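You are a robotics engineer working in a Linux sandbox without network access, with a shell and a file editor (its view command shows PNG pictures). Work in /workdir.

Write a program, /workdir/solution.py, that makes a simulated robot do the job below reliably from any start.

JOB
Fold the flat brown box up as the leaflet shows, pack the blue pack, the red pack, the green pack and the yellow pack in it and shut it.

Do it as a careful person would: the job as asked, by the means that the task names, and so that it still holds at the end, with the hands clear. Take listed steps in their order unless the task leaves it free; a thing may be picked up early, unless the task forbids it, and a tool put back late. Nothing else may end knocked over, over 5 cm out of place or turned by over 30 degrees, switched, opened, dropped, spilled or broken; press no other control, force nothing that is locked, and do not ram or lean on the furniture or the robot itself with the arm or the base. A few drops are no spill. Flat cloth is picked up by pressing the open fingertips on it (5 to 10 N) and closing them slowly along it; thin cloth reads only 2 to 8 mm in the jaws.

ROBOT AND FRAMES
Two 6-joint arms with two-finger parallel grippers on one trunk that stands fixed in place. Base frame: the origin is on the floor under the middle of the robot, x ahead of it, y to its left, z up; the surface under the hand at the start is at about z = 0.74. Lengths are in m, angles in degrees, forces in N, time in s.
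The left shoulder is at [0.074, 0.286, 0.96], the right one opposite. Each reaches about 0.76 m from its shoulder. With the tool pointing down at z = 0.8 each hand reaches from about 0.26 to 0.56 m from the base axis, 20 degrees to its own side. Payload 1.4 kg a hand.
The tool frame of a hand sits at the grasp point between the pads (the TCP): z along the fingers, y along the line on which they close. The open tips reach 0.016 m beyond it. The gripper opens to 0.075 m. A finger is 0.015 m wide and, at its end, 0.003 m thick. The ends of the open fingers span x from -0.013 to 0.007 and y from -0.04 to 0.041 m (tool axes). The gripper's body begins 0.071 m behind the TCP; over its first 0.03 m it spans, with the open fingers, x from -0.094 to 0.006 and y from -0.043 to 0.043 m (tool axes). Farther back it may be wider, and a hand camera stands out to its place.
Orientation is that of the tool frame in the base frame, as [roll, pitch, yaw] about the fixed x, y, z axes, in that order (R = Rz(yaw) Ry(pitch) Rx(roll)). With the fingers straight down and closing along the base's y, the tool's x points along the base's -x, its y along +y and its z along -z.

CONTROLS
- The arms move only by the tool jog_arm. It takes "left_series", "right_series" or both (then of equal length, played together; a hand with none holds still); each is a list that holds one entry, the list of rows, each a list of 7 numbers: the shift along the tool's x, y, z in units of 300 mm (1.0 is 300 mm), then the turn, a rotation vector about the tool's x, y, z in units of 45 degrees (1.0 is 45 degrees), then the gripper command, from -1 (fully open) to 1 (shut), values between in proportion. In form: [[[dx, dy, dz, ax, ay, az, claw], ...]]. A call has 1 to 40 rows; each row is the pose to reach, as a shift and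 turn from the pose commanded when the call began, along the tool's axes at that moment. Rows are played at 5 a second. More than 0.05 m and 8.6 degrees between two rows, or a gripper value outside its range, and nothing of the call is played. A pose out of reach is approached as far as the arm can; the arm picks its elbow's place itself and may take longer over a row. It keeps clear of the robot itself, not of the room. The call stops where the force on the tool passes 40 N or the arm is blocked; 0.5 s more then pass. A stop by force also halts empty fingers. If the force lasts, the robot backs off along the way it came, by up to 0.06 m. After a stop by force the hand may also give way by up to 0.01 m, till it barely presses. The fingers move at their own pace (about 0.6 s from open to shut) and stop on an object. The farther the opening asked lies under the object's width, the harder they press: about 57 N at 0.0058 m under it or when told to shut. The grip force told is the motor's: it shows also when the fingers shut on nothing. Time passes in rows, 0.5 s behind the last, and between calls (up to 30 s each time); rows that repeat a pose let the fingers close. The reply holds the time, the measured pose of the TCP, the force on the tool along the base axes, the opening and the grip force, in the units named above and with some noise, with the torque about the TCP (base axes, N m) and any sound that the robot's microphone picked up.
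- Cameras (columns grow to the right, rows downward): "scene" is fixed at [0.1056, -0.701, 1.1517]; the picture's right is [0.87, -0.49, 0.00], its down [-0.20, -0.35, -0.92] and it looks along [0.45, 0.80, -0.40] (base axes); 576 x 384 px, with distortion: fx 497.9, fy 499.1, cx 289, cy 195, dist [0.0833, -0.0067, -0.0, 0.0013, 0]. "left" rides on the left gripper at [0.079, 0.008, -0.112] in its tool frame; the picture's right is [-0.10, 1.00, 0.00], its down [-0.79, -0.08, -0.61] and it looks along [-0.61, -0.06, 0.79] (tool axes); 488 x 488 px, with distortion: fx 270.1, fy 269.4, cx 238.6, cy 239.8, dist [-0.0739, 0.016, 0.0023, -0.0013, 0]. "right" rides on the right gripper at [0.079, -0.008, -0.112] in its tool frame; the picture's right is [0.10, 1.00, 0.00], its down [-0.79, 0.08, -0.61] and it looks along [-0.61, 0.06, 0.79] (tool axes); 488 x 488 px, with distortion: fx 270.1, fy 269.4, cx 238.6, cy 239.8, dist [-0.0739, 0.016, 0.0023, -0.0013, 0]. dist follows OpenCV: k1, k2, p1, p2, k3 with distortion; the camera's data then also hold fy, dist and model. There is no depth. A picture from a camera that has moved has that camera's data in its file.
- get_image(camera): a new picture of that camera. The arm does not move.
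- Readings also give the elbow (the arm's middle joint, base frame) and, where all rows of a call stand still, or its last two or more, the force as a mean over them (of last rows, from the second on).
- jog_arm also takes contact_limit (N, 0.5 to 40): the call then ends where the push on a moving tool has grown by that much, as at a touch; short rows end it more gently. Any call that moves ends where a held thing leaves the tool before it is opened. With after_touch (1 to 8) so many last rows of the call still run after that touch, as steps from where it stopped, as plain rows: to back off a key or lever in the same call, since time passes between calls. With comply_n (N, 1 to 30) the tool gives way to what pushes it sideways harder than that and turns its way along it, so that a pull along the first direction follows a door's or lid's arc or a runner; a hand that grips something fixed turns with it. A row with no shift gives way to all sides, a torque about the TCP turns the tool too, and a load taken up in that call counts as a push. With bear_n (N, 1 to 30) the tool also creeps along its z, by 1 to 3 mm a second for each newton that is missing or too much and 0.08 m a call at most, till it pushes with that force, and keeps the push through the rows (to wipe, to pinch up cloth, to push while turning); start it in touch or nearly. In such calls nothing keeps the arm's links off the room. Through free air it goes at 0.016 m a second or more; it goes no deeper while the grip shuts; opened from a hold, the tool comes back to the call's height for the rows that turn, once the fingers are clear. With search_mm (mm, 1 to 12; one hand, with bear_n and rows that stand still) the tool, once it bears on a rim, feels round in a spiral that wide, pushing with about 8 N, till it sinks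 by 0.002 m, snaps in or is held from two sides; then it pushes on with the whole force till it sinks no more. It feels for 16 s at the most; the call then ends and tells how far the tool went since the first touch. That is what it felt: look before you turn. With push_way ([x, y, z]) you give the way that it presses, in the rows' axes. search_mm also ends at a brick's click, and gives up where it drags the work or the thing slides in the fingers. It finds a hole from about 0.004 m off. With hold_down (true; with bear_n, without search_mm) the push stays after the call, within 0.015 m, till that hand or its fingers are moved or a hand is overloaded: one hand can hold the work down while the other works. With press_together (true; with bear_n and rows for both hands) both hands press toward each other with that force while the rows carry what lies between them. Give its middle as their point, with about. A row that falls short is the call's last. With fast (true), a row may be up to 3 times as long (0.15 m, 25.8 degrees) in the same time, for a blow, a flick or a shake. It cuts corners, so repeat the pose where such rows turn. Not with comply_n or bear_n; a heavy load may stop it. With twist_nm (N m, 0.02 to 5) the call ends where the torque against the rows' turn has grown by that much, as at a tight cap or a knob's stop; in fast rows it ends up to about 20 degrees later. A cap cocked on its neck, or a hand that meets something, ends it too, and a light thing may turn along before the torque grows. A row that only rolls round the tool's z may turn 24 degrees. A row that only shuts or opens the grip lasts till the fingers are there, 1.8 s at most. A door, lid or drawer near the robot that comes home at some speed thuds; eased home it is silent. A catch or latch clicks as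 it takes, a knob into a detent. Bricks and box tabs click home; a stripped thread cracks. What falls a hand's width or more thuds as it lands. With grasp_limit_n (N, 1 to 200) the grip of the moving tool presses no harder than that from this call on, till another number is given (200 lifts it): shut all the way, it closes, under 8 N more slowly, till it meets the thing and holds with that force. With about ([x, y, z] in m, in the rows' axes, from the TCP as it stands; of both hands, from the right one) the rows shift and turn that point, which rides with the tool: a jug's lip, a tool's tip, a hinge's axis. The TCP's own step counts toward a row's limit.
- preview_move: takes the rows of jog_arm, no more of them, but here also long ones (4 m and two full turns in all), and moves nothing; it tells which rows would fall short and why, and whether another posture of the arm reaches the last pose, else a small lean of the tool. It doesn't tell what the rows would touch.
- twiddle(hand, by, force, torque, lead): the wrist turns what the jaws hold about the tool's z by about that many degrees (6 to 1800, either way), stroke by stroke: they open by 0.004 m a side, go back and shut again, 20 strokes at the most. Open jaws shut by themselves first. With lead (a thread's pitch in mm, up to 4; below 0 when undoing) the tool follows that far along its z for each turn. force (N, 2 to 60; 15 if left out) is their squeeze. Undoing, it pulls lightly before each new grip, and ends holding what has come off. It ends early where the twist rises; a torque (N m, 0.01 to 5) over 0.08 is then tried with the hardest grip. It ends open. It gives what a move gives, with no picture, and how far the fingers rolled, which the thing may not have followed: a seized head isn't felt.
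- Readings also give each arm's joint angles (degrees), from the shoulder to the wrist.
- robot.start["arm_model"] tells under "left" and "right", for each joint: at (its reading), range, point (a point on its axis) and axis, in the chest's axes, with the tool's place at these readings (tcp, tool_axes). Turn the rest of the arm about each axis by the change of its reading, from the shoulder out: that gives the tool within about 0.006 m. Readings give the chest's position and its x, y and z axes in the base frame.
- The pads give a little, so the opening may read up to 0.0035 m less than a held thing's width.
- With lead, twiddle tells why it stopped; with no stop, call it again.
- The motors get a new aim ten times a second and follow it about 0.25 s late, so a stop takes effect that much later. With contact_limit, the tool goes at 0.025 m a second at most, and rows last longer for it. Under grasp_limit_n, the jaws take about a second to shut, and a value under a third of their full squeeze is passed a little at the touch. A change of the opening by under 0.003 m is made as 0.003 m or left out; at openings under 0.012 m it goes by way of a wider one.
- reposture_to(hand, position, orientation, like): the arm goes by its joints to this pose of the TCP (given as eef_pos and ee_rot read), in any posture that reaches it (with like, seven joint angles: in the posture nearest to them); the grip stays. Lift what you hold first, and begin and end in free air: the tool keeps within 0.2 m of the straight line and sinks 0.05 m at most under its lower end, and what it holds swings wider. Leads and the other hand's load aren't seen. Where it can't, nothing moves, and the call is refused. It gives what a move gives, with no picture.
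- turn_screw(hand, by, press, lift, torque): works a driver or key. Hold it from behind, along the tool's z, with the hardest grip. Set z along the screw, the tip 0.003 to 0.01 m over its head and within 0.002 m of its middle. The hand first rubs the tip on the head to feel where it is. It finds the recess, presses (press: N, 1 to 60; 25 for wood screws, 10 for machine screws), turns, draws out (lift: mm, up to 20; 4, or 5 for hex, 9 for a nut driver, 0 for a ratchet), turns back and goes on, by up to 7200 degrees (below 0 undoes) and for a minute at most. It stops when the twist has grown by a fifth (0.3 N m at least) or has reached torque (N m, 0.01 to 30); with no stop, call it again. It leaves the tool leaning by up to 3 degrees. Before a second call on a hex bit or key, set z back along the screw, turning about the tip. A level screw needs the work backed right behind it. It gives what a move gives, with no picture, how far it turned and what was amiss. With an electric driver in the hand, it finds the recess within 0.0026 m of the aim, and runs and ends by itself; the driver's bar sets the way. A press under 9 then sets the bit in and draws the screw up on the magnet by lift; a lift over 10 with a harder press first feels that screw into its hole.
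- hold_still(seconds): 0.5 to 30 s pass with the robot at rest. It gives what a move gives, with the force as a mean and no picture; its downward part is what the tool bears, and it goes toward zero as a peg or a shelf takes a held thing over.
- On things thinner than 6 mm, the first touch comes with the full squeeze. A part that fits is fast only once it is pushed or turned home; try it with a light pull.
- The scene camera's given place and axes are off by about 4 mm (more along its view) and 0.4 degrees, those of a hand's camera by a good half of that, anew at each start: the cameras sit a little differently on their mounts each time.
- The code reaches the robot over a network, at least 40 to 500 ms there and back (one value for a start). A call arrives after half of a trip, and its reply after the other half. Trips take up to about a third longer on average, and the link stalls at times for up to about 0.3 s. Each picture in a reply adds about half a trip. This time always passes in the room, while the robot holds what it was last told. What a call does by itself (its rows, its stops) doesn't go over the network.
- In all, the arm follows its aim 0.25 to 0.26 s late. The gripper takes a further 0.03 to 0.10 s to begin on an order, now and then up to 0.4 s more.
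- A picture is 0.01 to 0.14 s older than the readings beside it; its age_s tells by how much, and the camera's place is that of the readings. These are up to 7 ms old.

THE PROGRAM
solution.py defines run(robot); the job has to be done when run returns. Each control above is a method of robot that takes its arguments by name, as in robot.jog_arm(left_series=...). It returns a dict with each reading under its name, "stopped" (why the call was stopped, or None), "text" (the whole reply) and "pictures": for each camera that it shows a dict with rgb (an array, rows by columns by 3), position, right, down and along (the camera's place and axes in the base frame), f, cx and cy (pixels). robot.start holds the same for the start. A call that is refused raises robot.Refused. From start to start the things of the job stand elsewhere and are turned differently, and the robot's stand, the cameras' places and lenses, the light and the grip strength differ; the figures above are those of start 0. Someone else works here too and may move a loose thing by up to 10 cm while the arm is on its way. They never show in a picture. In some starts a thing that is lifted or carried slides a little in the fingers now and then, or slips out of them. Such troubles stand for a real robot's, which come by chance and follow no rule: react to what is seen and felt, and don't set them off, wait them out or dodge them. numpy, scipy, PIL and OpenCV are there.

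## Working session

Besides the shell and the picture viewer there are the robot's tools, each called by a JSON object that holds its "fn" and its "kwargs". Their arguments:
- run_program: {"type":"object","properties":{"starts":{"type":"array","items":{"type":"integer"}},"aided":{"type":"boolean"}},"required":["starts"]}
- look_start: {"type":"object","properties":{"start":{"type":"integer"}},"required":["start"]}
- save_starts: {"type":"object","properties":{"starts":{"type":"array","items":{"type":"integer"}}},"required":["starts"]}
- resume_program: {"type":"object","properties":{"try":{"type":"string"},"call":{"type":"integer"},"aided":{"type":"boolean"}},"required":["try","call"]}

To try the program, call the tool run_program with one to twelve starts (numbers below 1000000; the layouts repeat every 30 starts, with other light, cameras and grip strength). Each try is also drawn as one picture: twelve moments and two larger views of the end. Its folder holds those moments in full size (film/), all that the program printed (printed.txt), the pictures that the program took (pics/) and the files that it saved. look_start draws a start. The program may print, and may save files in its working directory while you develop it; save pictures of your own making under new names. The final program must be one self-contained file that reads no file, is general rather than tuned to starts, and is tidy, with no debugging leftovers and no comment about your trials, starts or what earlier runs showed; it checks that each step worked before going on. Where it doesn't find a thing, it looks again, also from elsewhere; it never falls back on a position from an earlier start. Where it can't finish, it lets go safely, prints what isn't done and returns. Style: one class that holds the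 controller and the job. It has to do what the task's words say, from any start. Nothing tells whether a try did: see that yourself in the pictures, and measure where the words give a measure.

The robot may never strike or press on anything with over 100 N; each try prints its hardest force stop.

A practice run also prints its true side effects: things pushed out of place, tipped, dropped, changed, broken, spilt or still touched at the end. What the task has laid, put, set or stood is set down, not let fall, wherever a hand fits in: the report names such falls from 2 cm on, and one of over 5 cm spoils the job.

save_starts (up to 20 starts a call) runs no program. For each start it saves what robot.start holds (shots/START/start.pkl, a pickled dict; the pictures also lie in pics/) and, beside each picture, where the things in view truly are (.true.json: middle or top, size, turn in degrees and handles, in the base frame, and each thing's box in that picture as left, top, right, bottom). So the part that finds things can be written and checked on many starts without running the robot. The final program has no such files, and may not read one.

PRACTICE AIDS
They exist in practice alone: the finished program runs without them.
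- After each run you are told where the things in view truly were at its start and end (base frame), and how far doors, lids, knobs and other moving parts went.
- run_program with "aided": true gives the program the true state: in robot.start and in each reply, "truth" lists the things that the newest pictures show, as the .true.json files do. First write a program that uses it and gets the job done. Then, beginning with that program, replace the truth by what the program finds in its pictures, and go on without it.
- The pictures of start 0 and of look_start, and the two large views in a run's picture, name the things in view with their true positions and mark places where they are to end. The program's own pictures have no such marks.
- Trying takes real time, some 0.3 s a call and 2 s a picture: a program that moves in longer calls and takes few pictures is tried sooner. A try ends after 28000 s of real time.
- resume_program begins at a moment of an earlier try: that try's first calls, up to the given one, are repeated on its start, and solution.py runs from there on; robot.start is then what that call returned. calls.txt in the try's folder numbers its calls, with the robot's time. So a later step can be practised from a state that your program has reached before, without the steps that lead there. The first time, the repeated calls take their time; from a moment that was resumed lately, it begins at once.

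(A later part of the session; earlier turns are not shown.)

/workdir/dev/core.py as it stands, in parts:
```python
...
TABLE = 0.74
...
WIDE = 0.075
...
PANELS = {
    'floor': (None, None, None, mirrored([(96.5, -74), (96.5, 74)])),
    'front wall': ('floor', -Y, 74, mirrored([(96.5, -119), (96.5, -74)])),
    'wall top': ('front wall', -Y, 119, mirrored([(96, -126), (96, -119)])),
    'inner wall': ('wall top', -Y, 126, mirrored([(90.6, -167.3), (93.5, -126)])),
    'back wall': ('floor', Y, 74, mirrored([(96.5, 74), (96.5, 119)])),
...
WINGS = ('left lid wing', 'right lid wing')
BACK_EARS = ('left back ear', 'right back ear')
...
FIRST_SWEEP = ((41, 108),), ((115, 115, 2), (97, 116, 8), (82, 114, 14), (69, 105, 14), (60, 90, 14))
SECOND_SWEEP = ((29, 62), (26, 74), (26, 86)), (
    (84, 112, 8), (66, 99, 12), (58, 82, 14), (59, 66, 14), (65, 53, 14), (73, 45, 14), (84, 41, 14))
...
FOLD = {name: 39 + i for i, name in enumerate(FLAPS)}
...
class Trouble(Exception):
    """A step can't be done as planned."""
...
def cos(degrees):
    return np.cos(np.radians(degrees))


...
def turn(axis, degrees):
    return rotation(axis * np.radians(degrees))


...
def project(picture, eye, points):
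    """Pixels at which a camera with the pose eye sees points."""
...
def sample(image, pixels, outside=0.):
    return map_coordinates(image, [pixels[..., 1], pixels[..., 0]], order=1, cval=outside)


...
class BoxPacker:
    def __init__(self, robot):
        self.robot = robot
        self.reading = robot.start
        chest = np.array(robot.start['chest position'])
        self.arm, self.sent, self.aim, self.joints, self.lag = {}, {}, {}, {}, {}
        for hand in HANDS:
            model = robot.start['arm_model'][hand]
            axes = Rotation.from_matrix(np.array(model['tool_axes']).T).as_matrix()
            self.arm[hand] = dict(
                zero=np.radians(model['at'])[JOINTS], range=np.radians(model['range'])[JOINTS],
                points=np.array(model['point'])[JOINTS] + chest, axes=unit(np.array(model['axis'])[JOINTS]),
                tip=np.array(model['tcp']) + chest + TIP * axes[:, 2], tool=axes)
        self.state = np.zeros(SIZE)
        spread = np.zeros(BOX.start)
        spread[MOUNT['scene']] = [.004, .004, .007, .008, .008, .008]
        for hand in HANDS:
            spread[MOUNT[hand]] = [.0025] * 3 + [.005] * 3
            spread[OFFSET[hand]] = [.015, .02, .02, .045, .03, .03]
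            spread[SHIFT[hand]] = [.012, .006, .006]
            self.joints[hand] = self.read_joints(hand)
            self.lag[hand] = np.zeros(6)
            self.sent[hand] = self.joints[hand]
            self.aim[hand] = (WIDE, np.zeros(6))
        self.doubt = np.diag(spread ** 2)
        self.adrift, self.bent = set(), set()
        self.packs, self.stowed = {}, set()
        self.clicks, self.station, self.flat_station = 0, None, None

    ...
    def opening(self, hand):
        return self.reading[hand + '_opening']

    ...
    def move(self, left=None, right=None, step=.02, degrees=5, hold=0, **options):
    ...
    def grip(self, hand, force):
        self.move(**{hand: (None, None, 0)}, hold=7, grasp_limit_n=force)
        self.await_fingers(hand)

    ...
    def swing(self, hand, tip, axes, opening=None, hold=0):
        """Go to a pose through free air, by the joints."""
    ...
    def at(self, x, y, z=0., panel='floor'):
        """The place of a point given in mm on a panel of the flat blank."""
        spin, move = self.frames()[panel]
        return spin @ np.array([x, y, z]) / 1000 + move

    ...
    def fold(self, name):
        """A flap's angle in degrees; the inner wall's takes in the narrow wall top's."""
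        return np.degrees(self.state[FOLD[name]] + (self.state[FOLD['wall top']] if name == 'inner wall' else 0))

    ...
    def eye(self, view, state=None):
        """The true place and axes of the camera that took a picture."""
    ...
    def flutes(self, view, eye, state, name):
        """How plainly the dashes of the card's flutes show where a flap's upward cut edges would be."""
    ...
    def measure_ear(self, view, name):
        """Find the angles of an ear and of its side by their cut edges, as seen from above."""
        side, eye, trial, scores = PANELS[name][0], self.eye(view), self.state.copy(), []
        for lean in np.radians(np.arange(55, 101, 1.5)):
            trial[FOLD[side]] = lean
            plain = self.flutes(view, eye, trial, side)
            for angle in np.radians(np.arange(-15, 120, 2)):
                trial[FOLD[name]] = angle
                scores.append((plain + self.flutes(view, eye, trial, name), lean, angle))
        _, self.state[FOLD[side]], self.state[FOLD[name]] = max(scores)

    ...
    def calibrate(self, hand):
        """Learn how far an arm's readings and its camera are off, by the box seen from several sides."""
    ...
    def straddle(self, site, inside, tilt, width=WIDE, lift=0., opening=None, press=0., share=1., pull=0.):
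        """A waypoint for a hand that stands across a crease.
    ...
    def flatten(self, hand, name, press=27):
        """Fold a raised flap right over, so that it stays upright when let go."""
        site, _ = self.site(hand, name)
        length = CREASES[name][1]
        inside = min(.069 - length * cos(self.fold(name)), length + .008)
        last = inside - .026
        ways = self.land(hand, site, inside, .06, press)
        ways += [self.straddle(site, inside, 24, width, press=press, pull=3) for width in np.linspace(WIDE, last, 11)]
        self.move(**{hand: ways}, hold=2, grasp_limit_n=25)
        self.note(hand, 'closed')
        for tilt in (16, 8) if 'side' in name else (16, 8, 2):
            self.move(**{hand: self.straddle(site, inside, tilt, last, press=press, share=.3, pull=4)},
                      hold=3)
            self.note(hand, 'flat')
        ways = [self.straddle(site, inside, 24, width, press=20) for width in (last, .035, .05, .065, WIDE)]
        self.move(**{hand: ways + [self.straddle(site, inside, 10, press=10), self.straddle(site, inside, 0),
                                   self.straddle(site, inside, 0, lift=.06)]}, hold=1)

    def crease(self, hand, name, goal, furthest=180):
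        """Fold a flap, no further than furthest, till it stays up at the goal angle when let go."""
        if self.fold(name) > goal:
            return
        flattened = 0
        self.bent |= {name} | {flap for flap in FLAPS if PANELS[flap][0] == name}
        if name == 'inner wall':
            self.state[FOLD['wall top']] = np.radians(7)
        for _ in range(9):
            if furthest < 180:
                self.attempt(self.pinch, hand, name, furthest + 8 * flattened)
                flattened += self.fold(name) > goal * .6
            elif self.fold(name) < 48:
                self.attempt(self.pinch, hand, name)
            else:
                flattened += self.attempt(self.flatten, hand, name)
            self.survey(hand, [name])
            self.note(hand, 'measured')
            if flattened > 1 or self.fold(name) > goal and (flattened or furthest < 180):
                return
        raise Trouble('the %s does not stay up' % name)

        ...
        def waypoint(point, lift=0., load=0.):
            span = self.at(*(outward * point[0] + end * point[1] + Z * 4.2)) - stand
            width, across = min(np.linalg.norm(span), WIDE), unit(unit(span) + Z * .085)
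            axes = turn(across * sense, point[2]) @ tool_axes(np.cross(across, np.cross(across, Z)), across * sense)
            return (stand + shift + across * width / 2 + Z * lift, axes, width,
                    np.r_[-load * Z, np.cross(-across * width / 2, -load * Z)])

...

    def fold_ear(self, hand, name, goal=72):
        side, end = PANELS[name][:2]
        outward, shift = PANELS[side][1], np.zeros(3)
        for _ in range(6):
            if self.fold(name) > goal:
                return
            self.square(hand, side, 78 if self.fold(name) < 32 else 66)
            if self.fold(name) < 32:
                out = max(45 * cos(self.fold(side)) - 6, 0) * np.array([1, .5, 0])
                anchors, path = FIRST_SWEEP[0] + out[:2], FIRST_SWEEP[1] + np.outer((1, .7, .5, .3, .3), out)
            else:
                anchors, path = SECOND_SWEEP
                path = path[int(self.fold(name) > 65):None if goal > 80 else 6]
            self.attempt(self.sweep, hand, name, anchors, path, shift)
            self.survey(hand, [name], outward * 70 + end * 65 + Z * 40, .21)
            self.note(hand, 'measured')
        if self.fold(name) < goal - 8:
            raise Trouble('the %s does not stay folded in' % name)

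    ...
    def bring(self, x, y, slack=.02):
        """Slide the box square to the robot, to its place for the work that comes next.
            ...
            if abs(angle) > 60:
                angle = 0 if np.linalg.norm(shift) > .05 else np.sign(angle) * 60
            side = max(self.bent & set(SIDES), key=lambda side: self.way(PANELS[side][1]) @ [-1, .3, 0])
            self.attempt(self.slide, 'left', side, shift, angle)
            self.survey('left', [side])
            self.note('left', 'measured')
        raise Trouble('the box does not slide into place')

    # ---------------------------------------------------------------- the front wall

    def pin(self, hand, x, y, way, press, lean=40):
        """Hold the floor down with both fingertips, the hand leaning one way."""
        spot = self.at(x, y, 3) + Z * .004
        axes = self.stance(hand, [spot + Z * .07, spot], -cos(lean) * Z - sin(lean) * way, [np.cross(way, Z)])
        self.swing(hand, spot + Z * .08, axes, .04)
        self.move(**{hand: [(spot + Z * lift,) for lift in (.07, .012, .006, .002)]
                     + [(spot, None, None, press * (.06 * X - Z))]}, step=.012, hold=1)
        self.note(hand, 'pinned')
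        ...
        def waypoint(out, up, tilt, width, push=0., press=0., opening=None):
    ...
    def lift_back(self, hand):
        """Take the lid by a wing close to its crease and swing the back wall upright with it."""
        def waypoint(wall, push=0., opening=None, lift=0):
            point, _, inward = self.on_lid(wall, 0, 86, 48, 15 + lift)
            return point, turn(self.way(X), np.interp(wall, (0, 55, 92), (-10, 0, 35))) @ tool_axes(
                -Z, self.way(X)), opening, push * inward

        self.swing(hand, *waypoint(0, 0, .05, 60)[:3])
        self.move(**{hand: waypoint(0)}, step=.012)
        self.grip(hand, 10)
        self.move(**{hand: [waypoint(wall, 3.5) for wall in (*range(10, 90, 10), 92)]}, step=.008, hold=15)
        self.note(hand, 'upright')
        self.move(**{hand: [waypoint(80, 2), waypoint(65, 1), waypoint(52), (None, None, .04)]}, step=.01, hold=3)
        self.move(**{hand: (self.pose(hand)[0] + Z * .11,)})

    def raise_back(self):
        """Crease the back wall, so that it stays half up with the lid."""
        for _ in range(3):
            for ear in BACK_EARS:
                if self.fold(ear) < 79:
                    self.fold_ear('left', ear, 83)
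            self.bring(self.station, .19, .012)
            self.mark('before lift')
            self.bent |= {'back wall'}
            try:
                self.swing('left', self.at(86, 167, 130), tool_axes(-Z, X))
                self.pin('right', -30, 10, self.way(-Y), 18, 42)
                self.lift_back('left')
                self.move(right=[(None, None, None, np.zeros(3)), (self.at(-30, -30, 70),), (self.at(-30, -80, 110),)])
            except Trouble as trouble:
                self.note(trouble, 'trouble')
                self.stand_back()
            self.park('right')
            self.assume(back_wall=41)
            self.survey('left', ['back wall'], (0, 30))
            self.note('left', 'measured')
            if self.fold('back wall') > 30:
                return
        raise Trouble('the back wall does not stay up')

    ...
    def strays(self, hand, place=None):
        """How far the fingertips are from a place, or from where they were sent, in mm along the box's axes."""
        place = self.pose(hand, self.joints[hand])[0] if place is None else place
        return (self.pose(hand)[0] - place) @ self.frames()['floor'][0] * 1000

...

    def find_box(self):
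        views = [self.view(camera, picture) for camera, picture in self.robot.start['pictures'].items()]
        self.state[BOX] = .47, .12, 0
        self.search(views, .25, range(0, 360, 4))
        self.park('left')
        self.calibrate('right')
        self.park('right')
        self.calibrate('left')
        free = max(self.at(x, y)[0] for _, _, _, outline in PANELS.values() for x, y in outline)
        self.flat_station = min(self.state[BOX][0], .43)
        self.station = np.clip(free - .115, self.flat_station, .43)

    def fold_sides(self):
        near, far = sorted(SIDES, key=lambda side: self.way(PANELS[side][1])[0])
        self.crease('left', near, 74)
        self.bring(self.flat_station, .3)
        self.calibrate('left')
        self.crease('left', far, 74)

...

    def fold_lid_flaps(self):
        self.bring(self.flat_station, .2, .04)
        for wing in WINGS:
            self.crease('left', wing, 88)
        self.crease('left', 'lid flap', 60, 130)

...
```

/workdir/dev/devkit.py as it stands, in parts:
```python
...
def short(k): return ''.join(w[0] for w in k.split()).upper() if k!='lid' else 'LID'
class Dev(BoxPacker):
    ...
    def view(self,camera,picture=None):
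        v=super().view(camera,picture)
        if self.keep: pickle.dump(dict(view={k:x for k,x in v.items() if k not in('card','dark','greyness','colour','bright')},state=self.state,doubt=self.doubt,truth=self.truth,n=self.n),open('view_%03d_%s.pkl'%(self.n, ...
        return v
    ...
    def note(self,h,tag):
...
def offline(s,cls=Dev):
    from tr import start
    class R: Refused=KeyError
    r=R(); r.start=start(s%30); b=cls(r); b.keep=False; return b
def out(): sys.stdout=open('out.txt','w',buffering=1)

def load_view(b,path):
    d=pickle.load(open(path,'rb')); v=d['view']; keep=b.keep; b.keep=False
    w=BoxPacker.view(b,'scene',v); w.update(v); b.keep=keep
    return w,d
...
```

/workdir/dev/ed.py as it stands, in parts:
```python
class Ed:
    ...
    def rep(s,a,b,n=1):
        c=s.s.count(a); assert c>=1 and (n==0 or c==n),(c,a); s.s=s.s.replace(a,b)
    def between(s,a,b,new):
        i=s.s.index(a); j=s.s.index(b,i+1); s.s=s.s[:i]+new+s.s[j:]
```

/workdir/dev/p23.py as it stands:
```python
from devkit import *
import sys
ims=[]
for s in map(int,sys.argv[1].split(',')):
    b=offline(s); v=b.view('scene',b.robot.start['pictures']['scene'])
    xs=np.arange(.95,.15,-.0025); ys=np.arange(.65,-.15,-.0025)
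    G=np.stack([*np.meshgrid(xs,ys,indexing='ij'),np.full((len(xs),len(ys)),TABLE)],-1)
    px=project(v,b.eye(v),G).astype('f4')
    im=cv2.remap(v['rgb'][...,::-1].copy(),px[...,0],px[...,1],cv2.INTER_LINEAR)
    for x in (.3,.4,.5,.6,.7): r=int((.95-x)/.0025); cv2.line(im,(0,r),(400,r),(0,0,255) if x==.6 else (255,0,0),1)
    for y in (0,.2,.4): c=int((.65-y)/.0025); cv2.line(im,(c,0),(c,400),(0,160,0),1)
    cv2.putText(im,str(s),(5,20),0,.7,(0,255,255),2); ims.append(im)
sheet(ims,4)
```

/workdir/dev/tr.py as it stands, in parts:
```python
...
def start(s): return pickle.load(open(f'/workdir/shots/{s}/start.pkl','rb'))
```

View /workdir/v/a.png

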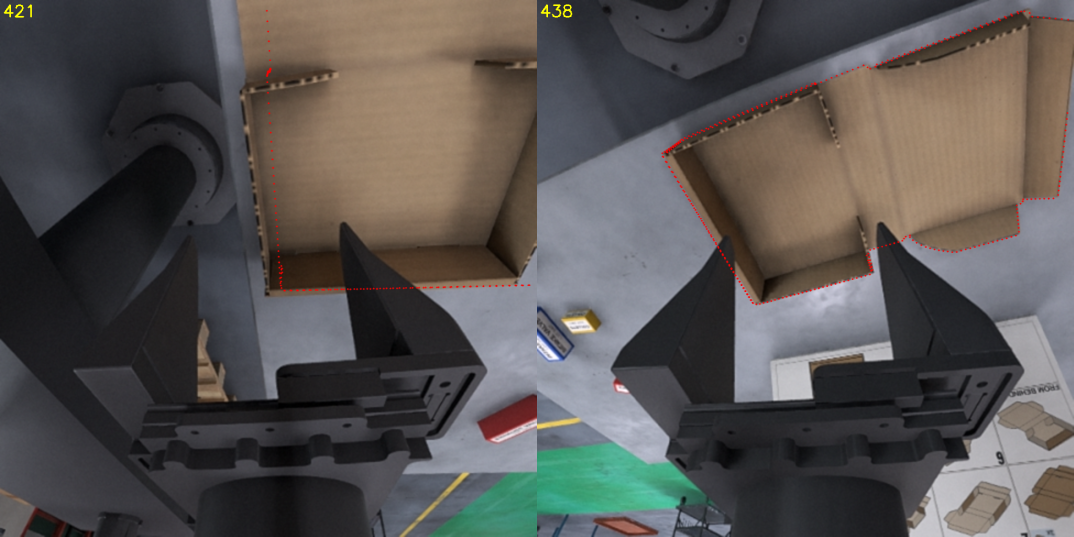

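```bash
cd /workdir/dev; cat > p31.py <<'E'
from devkit import *
import json,warnings
warnings.simplefilter('ignore')
def table_edge(self, view):
    xs, ys = np.meshgrid(np.arange(.16, .42, .004), np.arange(-.25, .55, .01), indexing='ij')
    pixels = project(view, self.eye(view), np.stack([xs, ys, np.full(xs.shape, TABLE)], -1))
    level = np.log(sample(view['bright'], pixels, np.nan) + 5)
    level[sample(view['card'], pixels) > 0] = np.nan
    step=np.nanmedian(np.abs(level[4:] - level[:-4]), 1)
    return xs[2:-2,0],step
import matplotlib
E
sed -i '$d' p31.py; cat >> p31.py <<'E'
for d in sorted(glob.glob('/workdir/shots/*'),key=lambda d:int(d.split('/')[-1])):
    s=int(d.split('/')[-1])
    class R: Refused=KeyError
    r=R(); r.start=pickle.load(open(d+'/start.pkl','rb')); b=Dev(r); b.keep=False
    v=b.view('scene',r.start['pictures']['scene']); x,st=table_edge(b,v)
    out_=[]
    for th in (.08,.12,.2):
        k=np.flatnonzero(st>th); out_.append('%.3f'%x[k[-1]] if len(k) else '  -  ')
    k=np.flatnonzero(st>.12)
    print(s,*out_,'peak %.2f'%(np.nanmax(st[max(k[-1]-5,0):]) if len(k) else np.nanmax(st)),'noise %.3f'%np.nanmax(st[(k[-1]+3 if len(k) else 0):]))
E
python3 p31.py
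```

```text
0 0.308 0.308 0.308 peak 1.11 noise 0.027
1 0.204 0.200 0.200 peak 0.53 noise 0.034
2 0.408 0.308 0.304 peak 1.59 noise 0.086
3 0.400 0.308 0.304 peak 1.14 noise 0.118
4 0.316 0.316 0.312 peak 1.23 noise 0.027
5 0.312 0.312 0.308 peak 1.19 noise 0.036
6 0.300 0.296 0.228 peak 0.16 noise 0.054
7 0.392 0.392 0.384 peak 0.26 noise 0.042
8 0.304 0.300 0.300 peak 0.65 noise 0.040
9 0.364 0.364 0.360 peak 0.63 noise 0.049
10 0.400 0.256 0.252 peak 0.39 noise 0.086
11 0.308 0.308 0.308 peak 0.40 noise 0.055
12 0.264 0.264 0.264 peak 0.69 noise 0.030
13 0.320 0.316 0.316 peak 1.28 noise 0.032
14 0.212 0.212 0.212 peak 0.75 noise 0.061
15 0.216 0.216 0.216 peak 1.00 noise 0.028
16 0.268 0.268 0.264 peak 0.57 noise 0.060
17 0.264 0.264 0.264 peak 1.19 noise 0.069
18 0.312 0.312 0.312 peak 1.10 noise 0.027
19 0.260 0.260 0.260 peak 1.04 noise 0.045
20 0.400 0.316 0.312 peak 0.40 noise 0.096
21 0.356 0.260 0.260 peak 1.00 noise 0.084Traceback (most recent call last):
  File "/workdir/dev/p31.py", line 20, in <module>
    print(s,*out_,'peak %.2f'%(np.nanmax(st[max(k[-1]-5,0):]) if len(k) else np.nanmax(st)),'noise %.3f'%np.nanmax(st[(k[-1]+3 if len(k) else 0):]))
                                                                                                         ~~~~~~~~~^^^^^^^^^^^^^^^^^^^^^^^^^^^^^^^^^
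    res = np.fmax.reduce(a, axis=axis, out=out, **kwargs)
ValueError: zero-size array to reduction operation fmax which has no identity
```

```bash
cd /workdir/dev; cat > p32.py <<'E'
from devkit import *
# ear measurement on all saved ear views of some runs, with a wider range
import sys
bad=0;tot=0
for d in sorted(glob.glob('/workdir/runs/08[14]_start*')):
    s=int(d.split('start')[1]); b=offline(s)
    L=open(d+'/out.txt').read().split('\n')
    for i,l in enumerate(L):
        m=re.match(r'swept (\d+) l tip \[\s*(\S+)\s+(\S+)',l)
        if not m: continue
        n=int(m[1]); name=('left' if float(m[2])<0 else 'right')+(' back ear' if float(m[3])>0 else ' front ear')
        for k in range(n+1,n+6):
            f=d+'/view_%03d_left.pkl'%k
            if os.path.exists(f): break
        else: continue
        mk=d+'/mark_%03d.pkl'%(k+1)
        if not os.path.exists(mk): continue
        M=pickle.load(open(mk,'rb')); v,dd=load_view(b,f); b.state=M['state'].copy()
        old=b.fold(name); true=M['truth'][name]['now']
        side, eye, trial, scores = PANELS[name][0], b.eye(v), b.state.copy(), []
        for lean in np.radians(np.arange(55, 101, 1.5)):
            trial[FOLD[side]] = lean
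            plain = b.flutes(v, eye, trial, side)
            for angle in np.radians(np.arange(-45, 120, 2)):
                trial[FOLD[name]] = angle
                e=b.flutes(v, eye, trial, name)
                scores.append((plain + e, np.degrees(lean), np.degrees(angle),e))
        best=max(scores); tot+=1
        other=max(x for x in scores if abs(x[2]-best[2])>15)
        if abs(best[2]-true)>6 or abs(old-true)>6 or best[3]-other[3]<.04: print(d[-11:],n,short(name),'true %.0f old %.0f new %.0f score %.3f next %.3f at %.0f'%(true,old,best[2],best[3],other[3],other[2]))
print(tot)
E
time python3 p32.py
```

```text
081_start12 158 RFE true 75 old 75 new 75 score 0.102 next 0.072 at 111
081_start17 167 RBE true 84 old 81 new 81 score 0.106 next 0.077 at -43
081_start17 215 RFE true 76 old 77 new 77 score 0.099 next 0.079 at 99
081_start23 144 LFE true 40 old 39 new 39 score 0.154 next 0.121 at -45
081_start23 158 RFE true -8 old -13 new -13 score 0.067 next 0.058 at -43
081_start23 180 RFE true 85 old 85 new 85 score 0.096 next 0.069 at 101
081_start26 205 RFE true 74 old 75 new 75 score 0.106 next 0.093 at 99
/084_start1 134 RBE true -28 old 67 new -29 score 0.139 next 0.076 at 67
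/084_start1 141 RBE true -28 old 81 new -29 score 0.138 next 0.072 at 81
/084_start1 148 RBE true -28 old 81 new -29 score 0.135 next 0.071 at 81
/084_start1 155 RBE true -28 old 75 new -27 score 0.141 next 0.073 at 75
/084_start1 162 RBE true -28 old 75 new -27 score 0.132 next 0.071 at 75
/084_start1 169 RBE true -28 old 81 new -27 score 0.130 next 0.074 at 81
/084_start1 199 RFE true -27 old 99 new -31 score 0.132 next 0.080 at 99
/084_start1 391 RBE true -28 old -15 new -27 score 0.125 next 0.089 at -9
/084_start1 407 RBE true -28 old -15 new -23 score 0.152 next 0.088 at 31
/084_start1 414 RBE true -28 old -15 new -25 score 0.128 next 0.087 at 23
/084_start1 421 RBE true -28 old -15 new -23 score 0.128 next 0.094 at 23
/084_start1 428 RBE true -28 old -15 new -17 score 0.126 next 0.092 at 23
/084_start1 435 RBE true -28 old -15 new -17 score 0.124 next 0.097 at 3
/084_start1 447 RBE true -28 old 19 new -27 score 0.154 next 0.100 at 19
/084_start1 454 RBE true -28 old 17 new -25 score 0.141 next 0.110 at 17
/084_start1 461 RBE true -28 old 21 new -27 score 0.154 next 0.106 at 21
/084_start1 468 RBE true -5 old 13 new 13 score 0.090 next 0.068 at -19
/084_start1 475 RBE true -2 old 11 new 11 score 0.092 next 0.083 at -17
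/084_start1 482 RBE true -1 old 11 new 11 score 0.085 next 0.083 at -19
084_start26 186 LFE true 77 old 79 new 79 score 0.129 next 0.100 at 111
084_start26 209 RFE true 75 old 75 new 75 score 0.111 next 0.099 at 111
/084_start3 191 LFE true 42 old 43 new 43 score 0.163 next 0.128 at -35
/084_start3 221 RFE true 75 old 75 new 75 score 0.140 next 0.110 at 103
084_start49 196 RFE true 77 old 79 new 79 score 0.110 next 0.093 at 99
084_start54 200 RFE true 42 old 43 new 43 score 0.127 next 0.087 at 101
084_start54 207 RFE true 75 old 111 new 111 score 0.124 next 0.100 at 77
139
real	2m51.423s
user	2m51.310s
sys	0m0.212s
```

```bash
cd /workdir/dev; cat > p31.py <<'E'
from devkit import *
import json,warnings
warnings.simplefilter('ignore')
def table_edge(self, view):
    xs, ys = np.meshgrid(np.arange(.16, .42, .004), np.arange(-.35, .6, .01), indexing='ij')
    pixels = project(view, self.eye(view), np.stack([xs, ys, np.full(xs.shape, TABLE)], -1))
    level = np.log(sample(view['bright'], pixels, np.nan) + 5)
    step=level[4:] - level[:-4]
    share=(step>.15).sum(1)/np.maximum(np.isfinite(step).sum(1),25)
    return xs[2:-2,0],share
for d in sorted(glob.glob('/workdir/shots/*'),key=lambda d:int(d.split('/')[-1])):
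    s=int(d.split('/')[-1])
    class R: Refused=KeyError
    r=R(); r.start=pickle.load(open(d+'/start.pkl','rb')); b=Dev(r); b.keep=False
    v=b.view('scene',r.start['pictures']['scene']); x,st=table_edge(b,v)
    out_=[]
    for th in (.4,.55,.7):
        k=np.flatnonzero(st>th); out_.append('%.3f'%x[k[-1]] if len(k) else '  -  ')
    k=np.flatnonzero(st>.55)
    print(s,*out_,'peak %.2f'%(st[max(k[-1]-5,0):].max() if len(k) else st.max()),'noise %.3f'%st[(k[-1]+3 if len(k) else 0):].max(initial=0))
E
python3 p31.py; python3 p23.py 6,7,9,11,22,10,23,24,25,28,29,2
```

```text
0 0.308 0.308 0.304 peak 0.84 noise 0.138
1 0.200 0.200 0.200 peak 0.86 noise 0.156
2 0.308 0.304 0.304 peak 1.00 noise 0.232
3 0.308 0.308 0.304 peak 1.00 noise 0.105
4 0.312 0.312 0.312 peak 0.89 noise 0.179
5 0.308 0.308 0.308 peak 0.95 noise 0.099
6 0.228 0.228   -   peak 0.57 noise 0.198
7 0.264 0.264 0.264 peak 1.00 noise 0.345
8 0.300 0.300 0.300 peak 0.86 noise 0.115
9 0.360 0.360 0.352 peak 0.74 noise 0.032
10 0.256 0.252 0.252 peak 0.87 noise 0.116
11 0.308 0.308 0.308 peak 0.97 noise 0.170
12 0.264 0.260 0.260 peak 0.95 noise 0.181
13 0.316 0.316 0.316 peak 1.00 noise 0.133
14 0.212 0.212   -   peak 0.67 noise 0.232
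15 0.216 0.216 0.216 peak 1.00 noise 0.074
16 0.268 0.264 0.264 peak 0.77 noise 0.168
17 0.264 0.264   -   peak 0.64 noise 0.126
18 0.312 0.312 0.312 peak 0.98 noise 0.032
19 0.260 0.256 0.256 peak 0.76 noise 0.189
20 0.316 0.316 0.312 peak 0.78 noise 0.209
21 0.260 0.260 0.260 peak 1.00 noise 0.217
22 0.312 0.312 0.312 peak 1.00 noise 0.076
23 0.308 0.308 0.308 peak 1.00 noise 0.083
24 0.260 0.260 0.260 peak 1.00 noise 0.126
25 0.260 0.260 0.260 peak 0.84 noise 0.242
26 0.352 0.352 0.352 peak 0.95 noise 0.074
27 0.304 0.304 0.304 peak 1.00 noise 0.074
28 0.260 0.260 0.260 peak 1.00 noise 0.233
29 0.256 0.256 0.256 peak 1.00 noise 0.058
```

View /workdir/v/a.png

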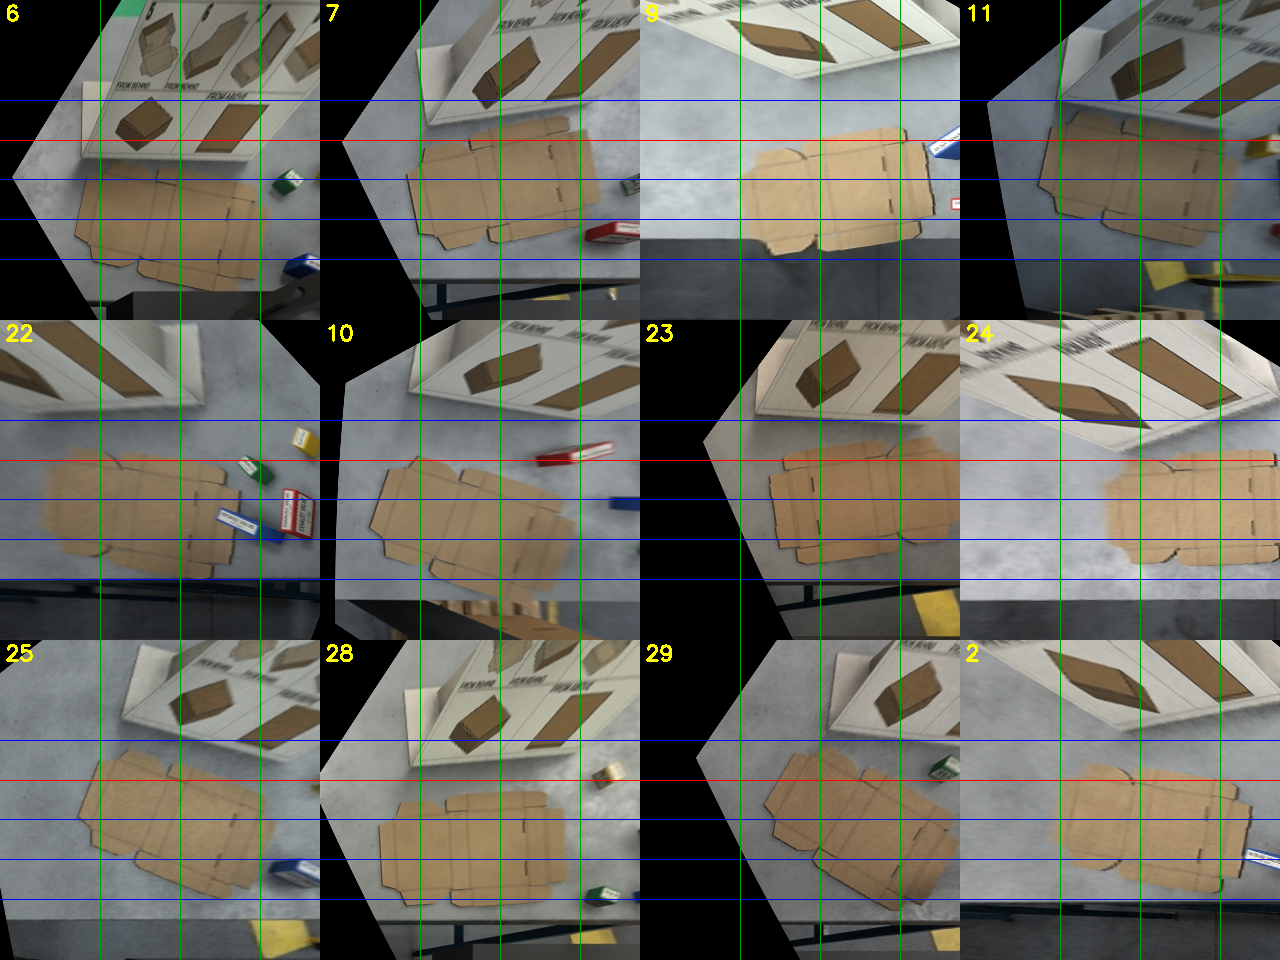

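```bash
cd /workdir; for r in 081_start12 081_start17 081_start23 084_start36 084_start40 084_start44 084_start49 084_start54; do echo "## $r"; ./t $r '===== fold the wings' 200 400 'est' | sed '/===== pack/,$d' | awk '/^top|^closed|^upright|TROUB/{ if ($0 ~ /tip \[-/ && $1!="upright") next; print substr($0,1,100)} /true/{ match($0,/RLW -?[0-9]+/); w=substr($0,RSTART,RLENGTH); match($0,/BW -?[0-9]+/); bw=substr($0,RSTART,RLENGTH); if (w!=last || bw!="") print "     ",$1,$3,$4,w,bw; last=w}'; done
```

```text
## 081_start12
top 332 l tip [60.6 198.6 -1.9] err [-22.5 -1.4 -21.1] F [6. 1. 21.] w 25.3 N 0.1
      333 0.419 0.224 RLW 26 
top 338 l tip [50.2 200.2 -5.3] err [-29.3 0.2 -24.5] F [5. 2. 20.] w 10.6 N 17.9
      339 0.419 0.224 RLW 161 
      342 0.420 0.225 RLW 83 
closed 344 l tip [34.8 197.1 -4.8] err [-21. -2.9 -11.6] F [2. -1. 26.] w 18.0 N 0.1
      350 0.422 0.227 RLW 102 
upright 378 l tip [91.2 58.8 90.1] err [5.2 3. -3.8] F [-1. 6. -1.] w 2.5 N 20.3
      385 0.427 0.191 RLW 92 BW 41
## 081_start17
 TROUBLE 323 a move was cut short: stopped in row 28 (left hand): the arm was blocked
top 344 l tip [60. 198.2 -2.1] err [-23.1 -1.8 -21.3] F [3. 1. 22.] w 16.0 N 0.0
      345 0.433 0.174 RLW 8 
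top 350 l tip [74.9 197. 6.3] err [-7.9 -3. -12.9] F [5. 1. 20.] w 39.3 N 7.1
      351 0.427 0.171 RLW 65 
      354 0.425 0.171 RLW 38 
top 356 l tip [52. 198.1 -4.5] err [-23.4 -1.9 -23.7] F [2. 1. 23.] w 8.8 N 17.3
      357 0.426 0.171 RLW 164 
      360 0.427 0.172 RLW 84 
closed 362 l tip [50.8 199. 1. ] err [-5. -1. -5.9] F [2. -0. 23.] w 17.7 N 0.1
      368 0.428 0.172 RLW 100 
top 371 l tip [4.6 237.6 7.6] err [4.6 -10.3 -11.6] F [-2. 1. 31.] w 25.7 N 0.0
top 377 l tip [3.1 235.3 8.6] err [3.1 -9.2 -10.6] F [-2. 1. 30.] w 29.6 N 0.1
upright 396 l tip [91.7 52.3 88.6] err [5.7 -3.5 -5.3] F [0. 4. -2.] w 3.6 N 13.0
      403 0.429 0.176 RLW 92 BW 41
## 081_start23
top 306 l tip [63.4 194.5 -1.7] err [-19.7 -5.5 -20.9] F [6. 1. 20.] w 18.9 N 0.0
      307 0.417 0.178 RLW 27 
top 312 l tip [56.3 194.8 -1.8] err [-22.5 -5.2 -21. ] F [6. 1. 19.] w 13.3 N 0.0
      313 0.417 0.178 RLW 162 
      316 0.417 0.178 RLW 82 
closed 318 l tip [37.8 194.1 -3.4] err [-18. -5.9 -10.2] F [3. -1. 24.] w 18.9 N 0.1
      324 0.420 0.179 RLW 102 
upright 347 l tip [92.2 53.5 85.6] err [6.2 -2.3 -8.3] F [-0. 6. -2.] w 2.8 N 11.5
      354 0.420 0.185 RLW 92 BW 41
## 084_start36
 TROUBLE 305 a move was cut short: stopped in row 25 (left hand): the arm was blocked
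top 330 l tip [51.6 196.1 -4.8] err [-31.5 -3.9 -24. ] F [2. 1. 20.] w 0.0 N 18.0
      331 0.377 0.199 RLW 19 
top 339 l tip [57.7 197.2 -1.4] err [-23.5 -2.8 -20.6] F [3. 1. 19.] w 10.9 N 22.4
      340 0.378 0.200 RLW 155 
      343 0.378 0.200 RLW 84 
closed 345 l tip [51.6 197.1 2.6] err [-4.2 -2.8 -4.2] F [4. -0. 22.] w 19.0 N 0.0
      351 0.379 0.200 RLW 100 
top 356 l tip [3.7 237.4 8.5] err [3.7 -10.6 -10.7] F [-2. 1. 30.] w 26.2 N 0.0
top 364 l tip [2.5 236. 9.1] err [2.5 -9.7 -10.1] F [-1. 0. 30.] w 29.2 N 0.0
upright 386 l tip [92.3 47.7 87. ] err [6.3 -8.1 -6.9] F [0. 5. -3.] w 3.4 N 10.1
      393 0.429 0.186 RLW 92 BW 42
## 084_start40
 TROUBLE 305 a move was cut short: stopped in row 2 (left hand): the arm was blocked
top 330 l tip [57.4 196.7 -6.3] err [-25.7 -3.3 -25.5] F [1. 0. 23.] w 0.0 N 0.1
top 338 l tip [55.4 196.8 -7. ] err [-27.8 -3.2 -26.2] F [-0. 0. 24.] w 0.0 N 45.2
top 346 l tip [53.7 197.8 -6.9] err [-29.4 -2.2 -26.2] F [-1. 0. 26.] w 0.0 N 2.2
      347 0.418 0.193 RLW 8 
top 354 l tip [74.8 198.1 3.7] err [-7.9 -1.9 -15.5] F [6. 1. 19.] w 33.0 N 11.2
      355 0.413 0.187 RLW 53 
      358 0.413 0.188 RLW 31 
top 361 l tip [55.3 198.9 -2.9] err [-22.5 -1.1 -22.2] F [0. -0. 23.] w 10.6 N 20.8
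      362 0.414 0.188 RLW 157 
      365 0.414 0.188 RLW 84 
closed 367 l tip [51.4 200.1 -1.6] err [-4.4 0.1 -8.4] F [1. -0. 24.] w 18.2 N 0.0
      373 0.415 0.188 RLW 100 
top 378 l tip [3.8 238.2 7.2] err [3.8 -9.7 -12. ] F [-2. 0. 32.] w 25.9 N 0.0
top 385 l tip [1.3 234.4 8.1] err [1.3 -9. -11.2] F [-2. -0. 32.] w 28.8 N 0.1
upright 415 l tip [95.7 53.7 90. ] err [9.7 -2.1 -3.9] F [-0. 4. -1.] w 3.2 N 13.9
      422 0.434 0.188 RLW 92 BW 41
## 084_start44
top 347 l tip [53. 197. -6.4] err [-30.1 -3. -25.6] F [3. 0. 20.] w 0.0 N 12.1
top 356 l tip [51.5 198.6 -6.8] err [-31.2 -1.4 -26. ] F [1. 1. 21.] w 0.0 N 23.8
      357 0.403 0.200 RLW 21 
top 364 l tip [59.6 197.1 -0.4] err [-21.2 -2.9 -19.6] F [4. 1. 17.] w 10.7 N 20.0
      365 0.404 0.200 RLW 156 
      368 0.404 0.200 RLW 84 
closed 370 l tip [46.3 197.5 0.7] err [-9.4 -2.5 -6.1] F [4. -0. 22.] w 18.4 N 0.2
      376 0.405 0.200 RLW 101 
top 381 l tip [0.1 239.6 6.2] err [0.1 -8.4 -13. ] F [-1. 0. 29.] w 24.8 N 0.0
upright 410 l tip [95. 50.4 86.4] err [9. -5.4 -7.5] F [-0. 5. -1.] w 2.7 N 12.9
      417 0.430 0.187 RLW 92 BW 41
## 084_start49
top 383 l tip [43.7 193.1 -9.9] err [-39.4 -6.9 -29.1] F [4. 2. 20.] w 0.0 N 38.9
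      384 0.377 0.195 RLW 17 
top 392 l tip [53.4 194.1 -5.4] err [-28.1 -5.9 -24.6] F [6. 2. 17.] w 10.8 N 24.1
      393 0.374 0.195 RLW 159 
      396 0.375 0.195 RLW 90 
closed 398 l tip [43.4 197.5 -3.7] err [-12.4 -2.5 -10.6] F [5. 1. 21.] w 17.5 N 0.0
      404 0.375 0.195 RLW 102 
top 410 l tip [0.1 257.9 8.3] err [0.1 10. -10.9] F [1. 8. 24.] w 32.9 N 15.0
upright 447 l tip [81.5 52.8 81.9] err [-4.5 -3. -12.1] F [-3. 5. -2.] w 2.7 N 8.9
      454 0.423 0.188 RLW 89 BW 42
## 084_start54
top 409 l tip [49.7 193.9 -8.3] err [-33.4 -6.1 -27.5] F [4. 0. 21.] w 0.0 N 43.0
      410 0.429 0.182 RLW 7 
top 418 l tip [70.7 194. 1.7] err [-12.2 -6. -17.5] F [8. 1. 18.] w 32.3 N 12.3
      419 0.417 0.178 RLW 57 
      422 0.417 0.179 RLW 33 
top 426 l tip [49.5 196.7 -5.8] err [-27.5 -3.3 -25. ] F [5. 1. 19.] w 8.0 N 10.6
      427 0.418 0.179 RLW 167 
      430 0.418 0.179 RLW 90 
closed 432 l tip [33.7 196.5 -5.1] err [-22.1 -3.5 -11.9] F [2. -0. 25.] w 17.7 N 0.0
      438 0.426 0.185 RLW 42 
top 442 l tip [44.8 194.2 -6.4] err [-29. -5.8 -25.6] F [5. 1. 19.] w 3.5 N 12.6
      443 0.428 0.185 RLW 172 
      446 0.428 0.185 RLW 94 
 TROUBLE 478 a move was cut short: out of reach
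      487 0.428 0.192 RLW 91 BW 32
```

```bash
cd /workdir/dev; cp core.py core_084.py; cat > /tmp/e.py <<'E'
from ed import Ed
with Ed() as e:
    e.rep("np.arange(-15, 120, 2)", "np.arange(-45, 98, 2)")
    e.rep("""        ways += [self.straddle(site, inside, 24, width, press=press, pull=3) for width in np.linspace(WIDE, last, 11)]
        self.move(**{hand: ways}, hold=2, grasp_limit_n=25)
""", """        ways += [self.straddle(site, inside, 24, width, press=press, pull=3) for width in np.linspace(WIDE, half, 6)]
        self.move(**{hand: ways}, hold=1, grasp_limit_n=25)
        self.note(hand, 'half')
        slip = -self.strays(hand) @ PANELS[name][1] / 1000
        last = inside - .026 + np.clip(slip - .003, 0, .022)
        ways = [self.straddle(site, inside, 24, width, press=press, pull=3) for width in np.linspace(half, last, 6)]
        self.move(**{hand: ways[1:]}, hold=2)
""")
    e.rep("""        last = inside - .026
""", """        half = inside + .004
""")
    e.rep("""for width in (last, .035, .05, .065, WIDE)]""", """for width in np.linspace(last, WIDE, 5)]""")
    e.rep("""        for _ in range(9):
            if furthest < 180:
""", """        for _ in range(9):
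            if self.at(0, 0)[0] < self.table_edge + .055:
                self.bring(self.flat_station, self.at(0, 0)[1])
            if furthest < 180:
""")
    e.between("""            if self.fold(name) < 32:
                out = max(45""", """            else:
                anchors, path = SECOND_SWEEP""", """            if self.fold(name) < 32:
                anchors, path = self.first_sweep(name)
""")
    e.rep("""    def fold_ear(self, hand, name, goal=72):""", '''    def first_sweep(self, name):
        """An ear's first sweep, begun further out where its side leans out or it points outwards itself."""
        def moved(point, part):
            angle = min(self.fold(name) + 8, 0) * part
            return np.r_[hinge + turn(Z, angle)[:2, :2] @ (point[:2] - hinge) + out * part, point[2:]]

        hinge, out = np.array([96.5, 70.7]), max(45 * cos(self.fold(PANELS[name][0])) - 6, 0) * np.array([1, .5])
        anchors, path = FIRST_SWEEP
        return [moved(anchor, 1) for anchor in anchors], list(map(moved, path, (1, .75, .55, .35, .3)))

    def fold_ear(self, hand, name, goal=72):''')
    e.rep("""    # ---------------------------------------------------------------- the front wall
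""", '''    def bring_for(self, name, margin, y, slack=.02):
        """Slide the box so that a far flap is within reach, and a near one has the table under it."""
        self.bring(max(self.flat_station, self.table_edge + margin * name.startswith('left')), y, slack)

    # ---------------------------------------------------------------- the front wall
''')
    e.rep("""            self.bring(self.flat_station, .3)
            self.fold_ear(""", """            self.bring_for(ear, .11, .3)
            self.fold_ear(""")
    e.between("""    def fold_lid_flaps(self):""", """        self.crease('left', 'lid flap', 60, 130)""", """    def fold_wings(self, goal=88):
        for wing in WINGS:
            if self.fold(wing) < goal:
                self.bring_for(wing, .15, .2, .04)
                self.crease('left', wing, 88)

    def fold_lid_flaps(self):
        self.fold_wings()
""")
    e.rep("""        self.swing(hand, *waypoint(0, 0, .05, 60)[:3])
        self.move(**{hand: waypoint(0)}, step=.012)
        self.grip(hand, 10)
""", """        self.swing(hand, *waypoint(0, 0, .068, 60)[:3], hold=1)
        self.move(**{hand: waypoint(0)}, step=.012)
        self.note(hand, 'at wing')
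        self.grip(hand, 10)
        self.note(hand, 'wing gripped')
        if not .001 < self.opening(hand) < .009:
            raise Trouble('the wing is not in the fingers')
""")
    e.rep("""            for ear in BACK_EARS:
                if self.fold(ear) < 79:
""", """            if self.fold('back wall') < 8:
                self.fold_wings(78)
            for ear in BACK_EARS:
                if self.fold(ear) < 79:
""")
    e.rep("""    def find_box(self):
        views = [self.view(camera, picture) for camera, picture in self.robot.start['pictures'].items()]
""", '''    def find_table_edge(self, view):
        """Find how near the table comes to the robot: the last line across which the picture turns darker."""
        xs, ys = np.mgrid[.16:.4:.004, -.35:.6:.01]
        pixels = project(view, self.eye(view), np.stack([xs, ys, np.full(xs.shape, TABLE)], -1))
        level = np.log(sample(view['bright'], pixels, np.nan) + 5)
        step = level[4:] - level[:-4]
        lines = xs[:-4, 0][(step > .15).sum(1) > .48 * np.maximum(np.isfinite(step).sum(1), 25)]
        furthest = min(self.at(0, 0)[0] - .12, .35)
        self.table_edge = min(max(lines, default=furthest), furthest)

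    def find_box(self):
        views = [self.view(camera, picture) for camera, picture in self.robot.start['pictures'].items()]
''')
    e.rep("""        self.calibrate('left')
        free = max(""", """        self.calibrate('left')
        self.find_table_edge(next(view for view in views if view['camera'] == 'scene'))
        free = max(""")
    e.rep("self.clicks, self.station, self.flat_station = 0, None, None", "self.clicks, self.station, self.flat_station, self.table_edge = 0, None, None, None")
E
PYTHONPATH=/workdir/dev python3 /tmp/e.py; diff core_084.py core.py; cat ed.py
```

```text
202c202
<         self.clicks, self.station, self.flat_station = 0, None, None
---
>         self.clicks, self.station, self.flat_station, self.table_edge = 0, None, None, None
648c648
<             for angle in np.radians(np.arange(-15, 120, 2)):
---
>             for angle in np.radians(np.arange(-45, 98, 2)):
851c851
<         last = inside - .026
---
>         half = inside + .004
853,854c853,859
<         ways += [self.straddle(site, inside, 24, width, press=press, pull=3) for width in np.linspace(WIDE, last, 11)]
<         self.move(**{hand: ways}, hold=2, grasp_limit_n=25)
---
>         ways += [self.straddle(site, inside, 24, width, press=press, pull=3) for width in np.linspace(WIDE, half, 6)]
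>         self.move(**{hand: ways}, hold=1, grasp_limit_n=25)
>         self.note(hand, 'half')
>         slip = -self.strays(hand) @ PANELS[name][1] / 1000
>         last = inside - .026 + np.clip(slip - .003, 0, .022)
>         ways = [self.straddle(site, inside, 24, width, press=press, pull=3) for width in np.linspace(half, last, 6)]
>         self.move(**{hand: ways[1:]}, hold=2)
860c865
<         ways = [self.straddle(site, inside, 24, width, press=20) for width in (last, .035, .05, .065, WIDE)]
---
>         ways = [self.straddle(site, inside, 24, width, press=20) for width in np.linspace(last, WIDE, 5)]
872a878,879
>             if self.at(0, 0)[0] < self.table_edge + .055:
>                 self.bring(self.flat_station, self.at(0, 0)[1])
918a926,935
>     def first_sweep(self, name):
>         """An ear's first sweep, begun further out where its side leans out or it points outwards itself."""
>         def moved(point, part):
>             angle = min(self.fold(name) + 8, 0) * part
>             return np.r_[hinge + turn(Z, angle)[:2, :2] @ (point[:2] - hinge) + out * part, point[2:]]
> 
>         hinge, out = np.array([96.5, 70.7]), max(45 * cos(self.fold(PANELS[name][0])) - 6, 0) * np.array([1, .5])
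>         anchors, path = FIRST_SWEEP
>         return [moved(anchor, 1) for anchor in anchors], list(map(moved, path, (1, .75, .55, .35, .3)))
> 
927,928c944
<                 out = max(45 * cos(self.fold(side)) - 6, 0) * np.array([1, .5, 0])
<                 anchors, path = FIRST_SWEEP[0] + out[:2], FIRST_SWEEP[1] + np.outer((1, .7, .5, .3, .3), out)
---
>                 anchors, path = self.first_sweep(name)
996a1013,1016
>     def bring_for(self, name, margin, y, slack=.02):
>         """Slide the box so that a far flap is within reach, and a near one has the table under it."""
>         self.bring(max(self.flat_station, self.table_edge + margin * name.startswith('left')), y, slack)
> 
1145c1165
<         self.swing(hand, *waypoint(0, 0, .05, 60)[:3])
---
>         self.swing(hand, *waypoint(0, 0, .068, 60)[:3], hold=1)
1146a1167
>         self.note(hand, 'at wing')
1147a1169,1171
>         self.note(hand, 'wing gripped')
>         if not .001 < self.opening(hand) < .009:
>             raise Trouble('the wing is not in the fingers')
1155a1180,1181
>             if self.fold('back wall') < 8:
>                 self.fold_wings(78)
1524a1551,1560
>     def find_table_edge(self, view):
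>         """Find how near the table comes to the robot: the last line across which the picture turns darker."""
>         xs, ys = np.mgrid[.16:.4:.004, -.35:.6:.01]
>         pixels = project(view, self.eye(view), np.stack([xs, ys, np.full(xs.shape, TABLE)], -1))
>         level = np.log(sample(view['bright'], pixels, np.nan) + 5)
>         step = level[4:] - level[:-4]
>         lines = xs[:-4, 0][(step > .15).sum(1) > .48 * np.maximum(np.isfinite(step).sum(1), 25)]
>         furthest = min(self.at(0, 0)[0] - .12, .35)
>         self.table_edge = min(max(lines, default=furthest), furthest)
> 
1532a1569
>         self.find_table_edge(next(view for view in views if view['camera'] == 'scene'))
1546c1583
<             self.bring(self.flat_station, .3)
---
>             self.bring_for(ear, .11, .3)
1549,1550c1586
<     def fold_lid_flaps(self):
<         self.bring(self.flat_station, .2, .04)
---
>     def fold_wings(self, goal=88):
1552c1588,1593
<             self.crease('left', wing, 88)
---
>             if self.fold(wing) < goal:
>                 self.bring_for(wing, .15, .2, .04)
>                 self.crease('left', wing, 88)
> 
>     def fold_lid_flaps(self):
>         self.fold_wings()
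class Ed:
    def __init__(s,p='/workdir/dev/core.py'): s.p=p; s.s=open(p).read()
    def __enter__(s): return s
    def __exit__(s,*a):
        if a[0] is None: open(s.p,'w').write(s.s)
    def rep(s,a,b,n=1):
        c=s.s.count(a); assert c>=1 and (n==0 or c==n),(c,a); s.s=s.s.replace(a,b)
    def between(s,a,b,new):
        i=s.s.index(a); j=s.s.index(b,i+1); s.s=s.s[:i]+new+s.s[j:]
```

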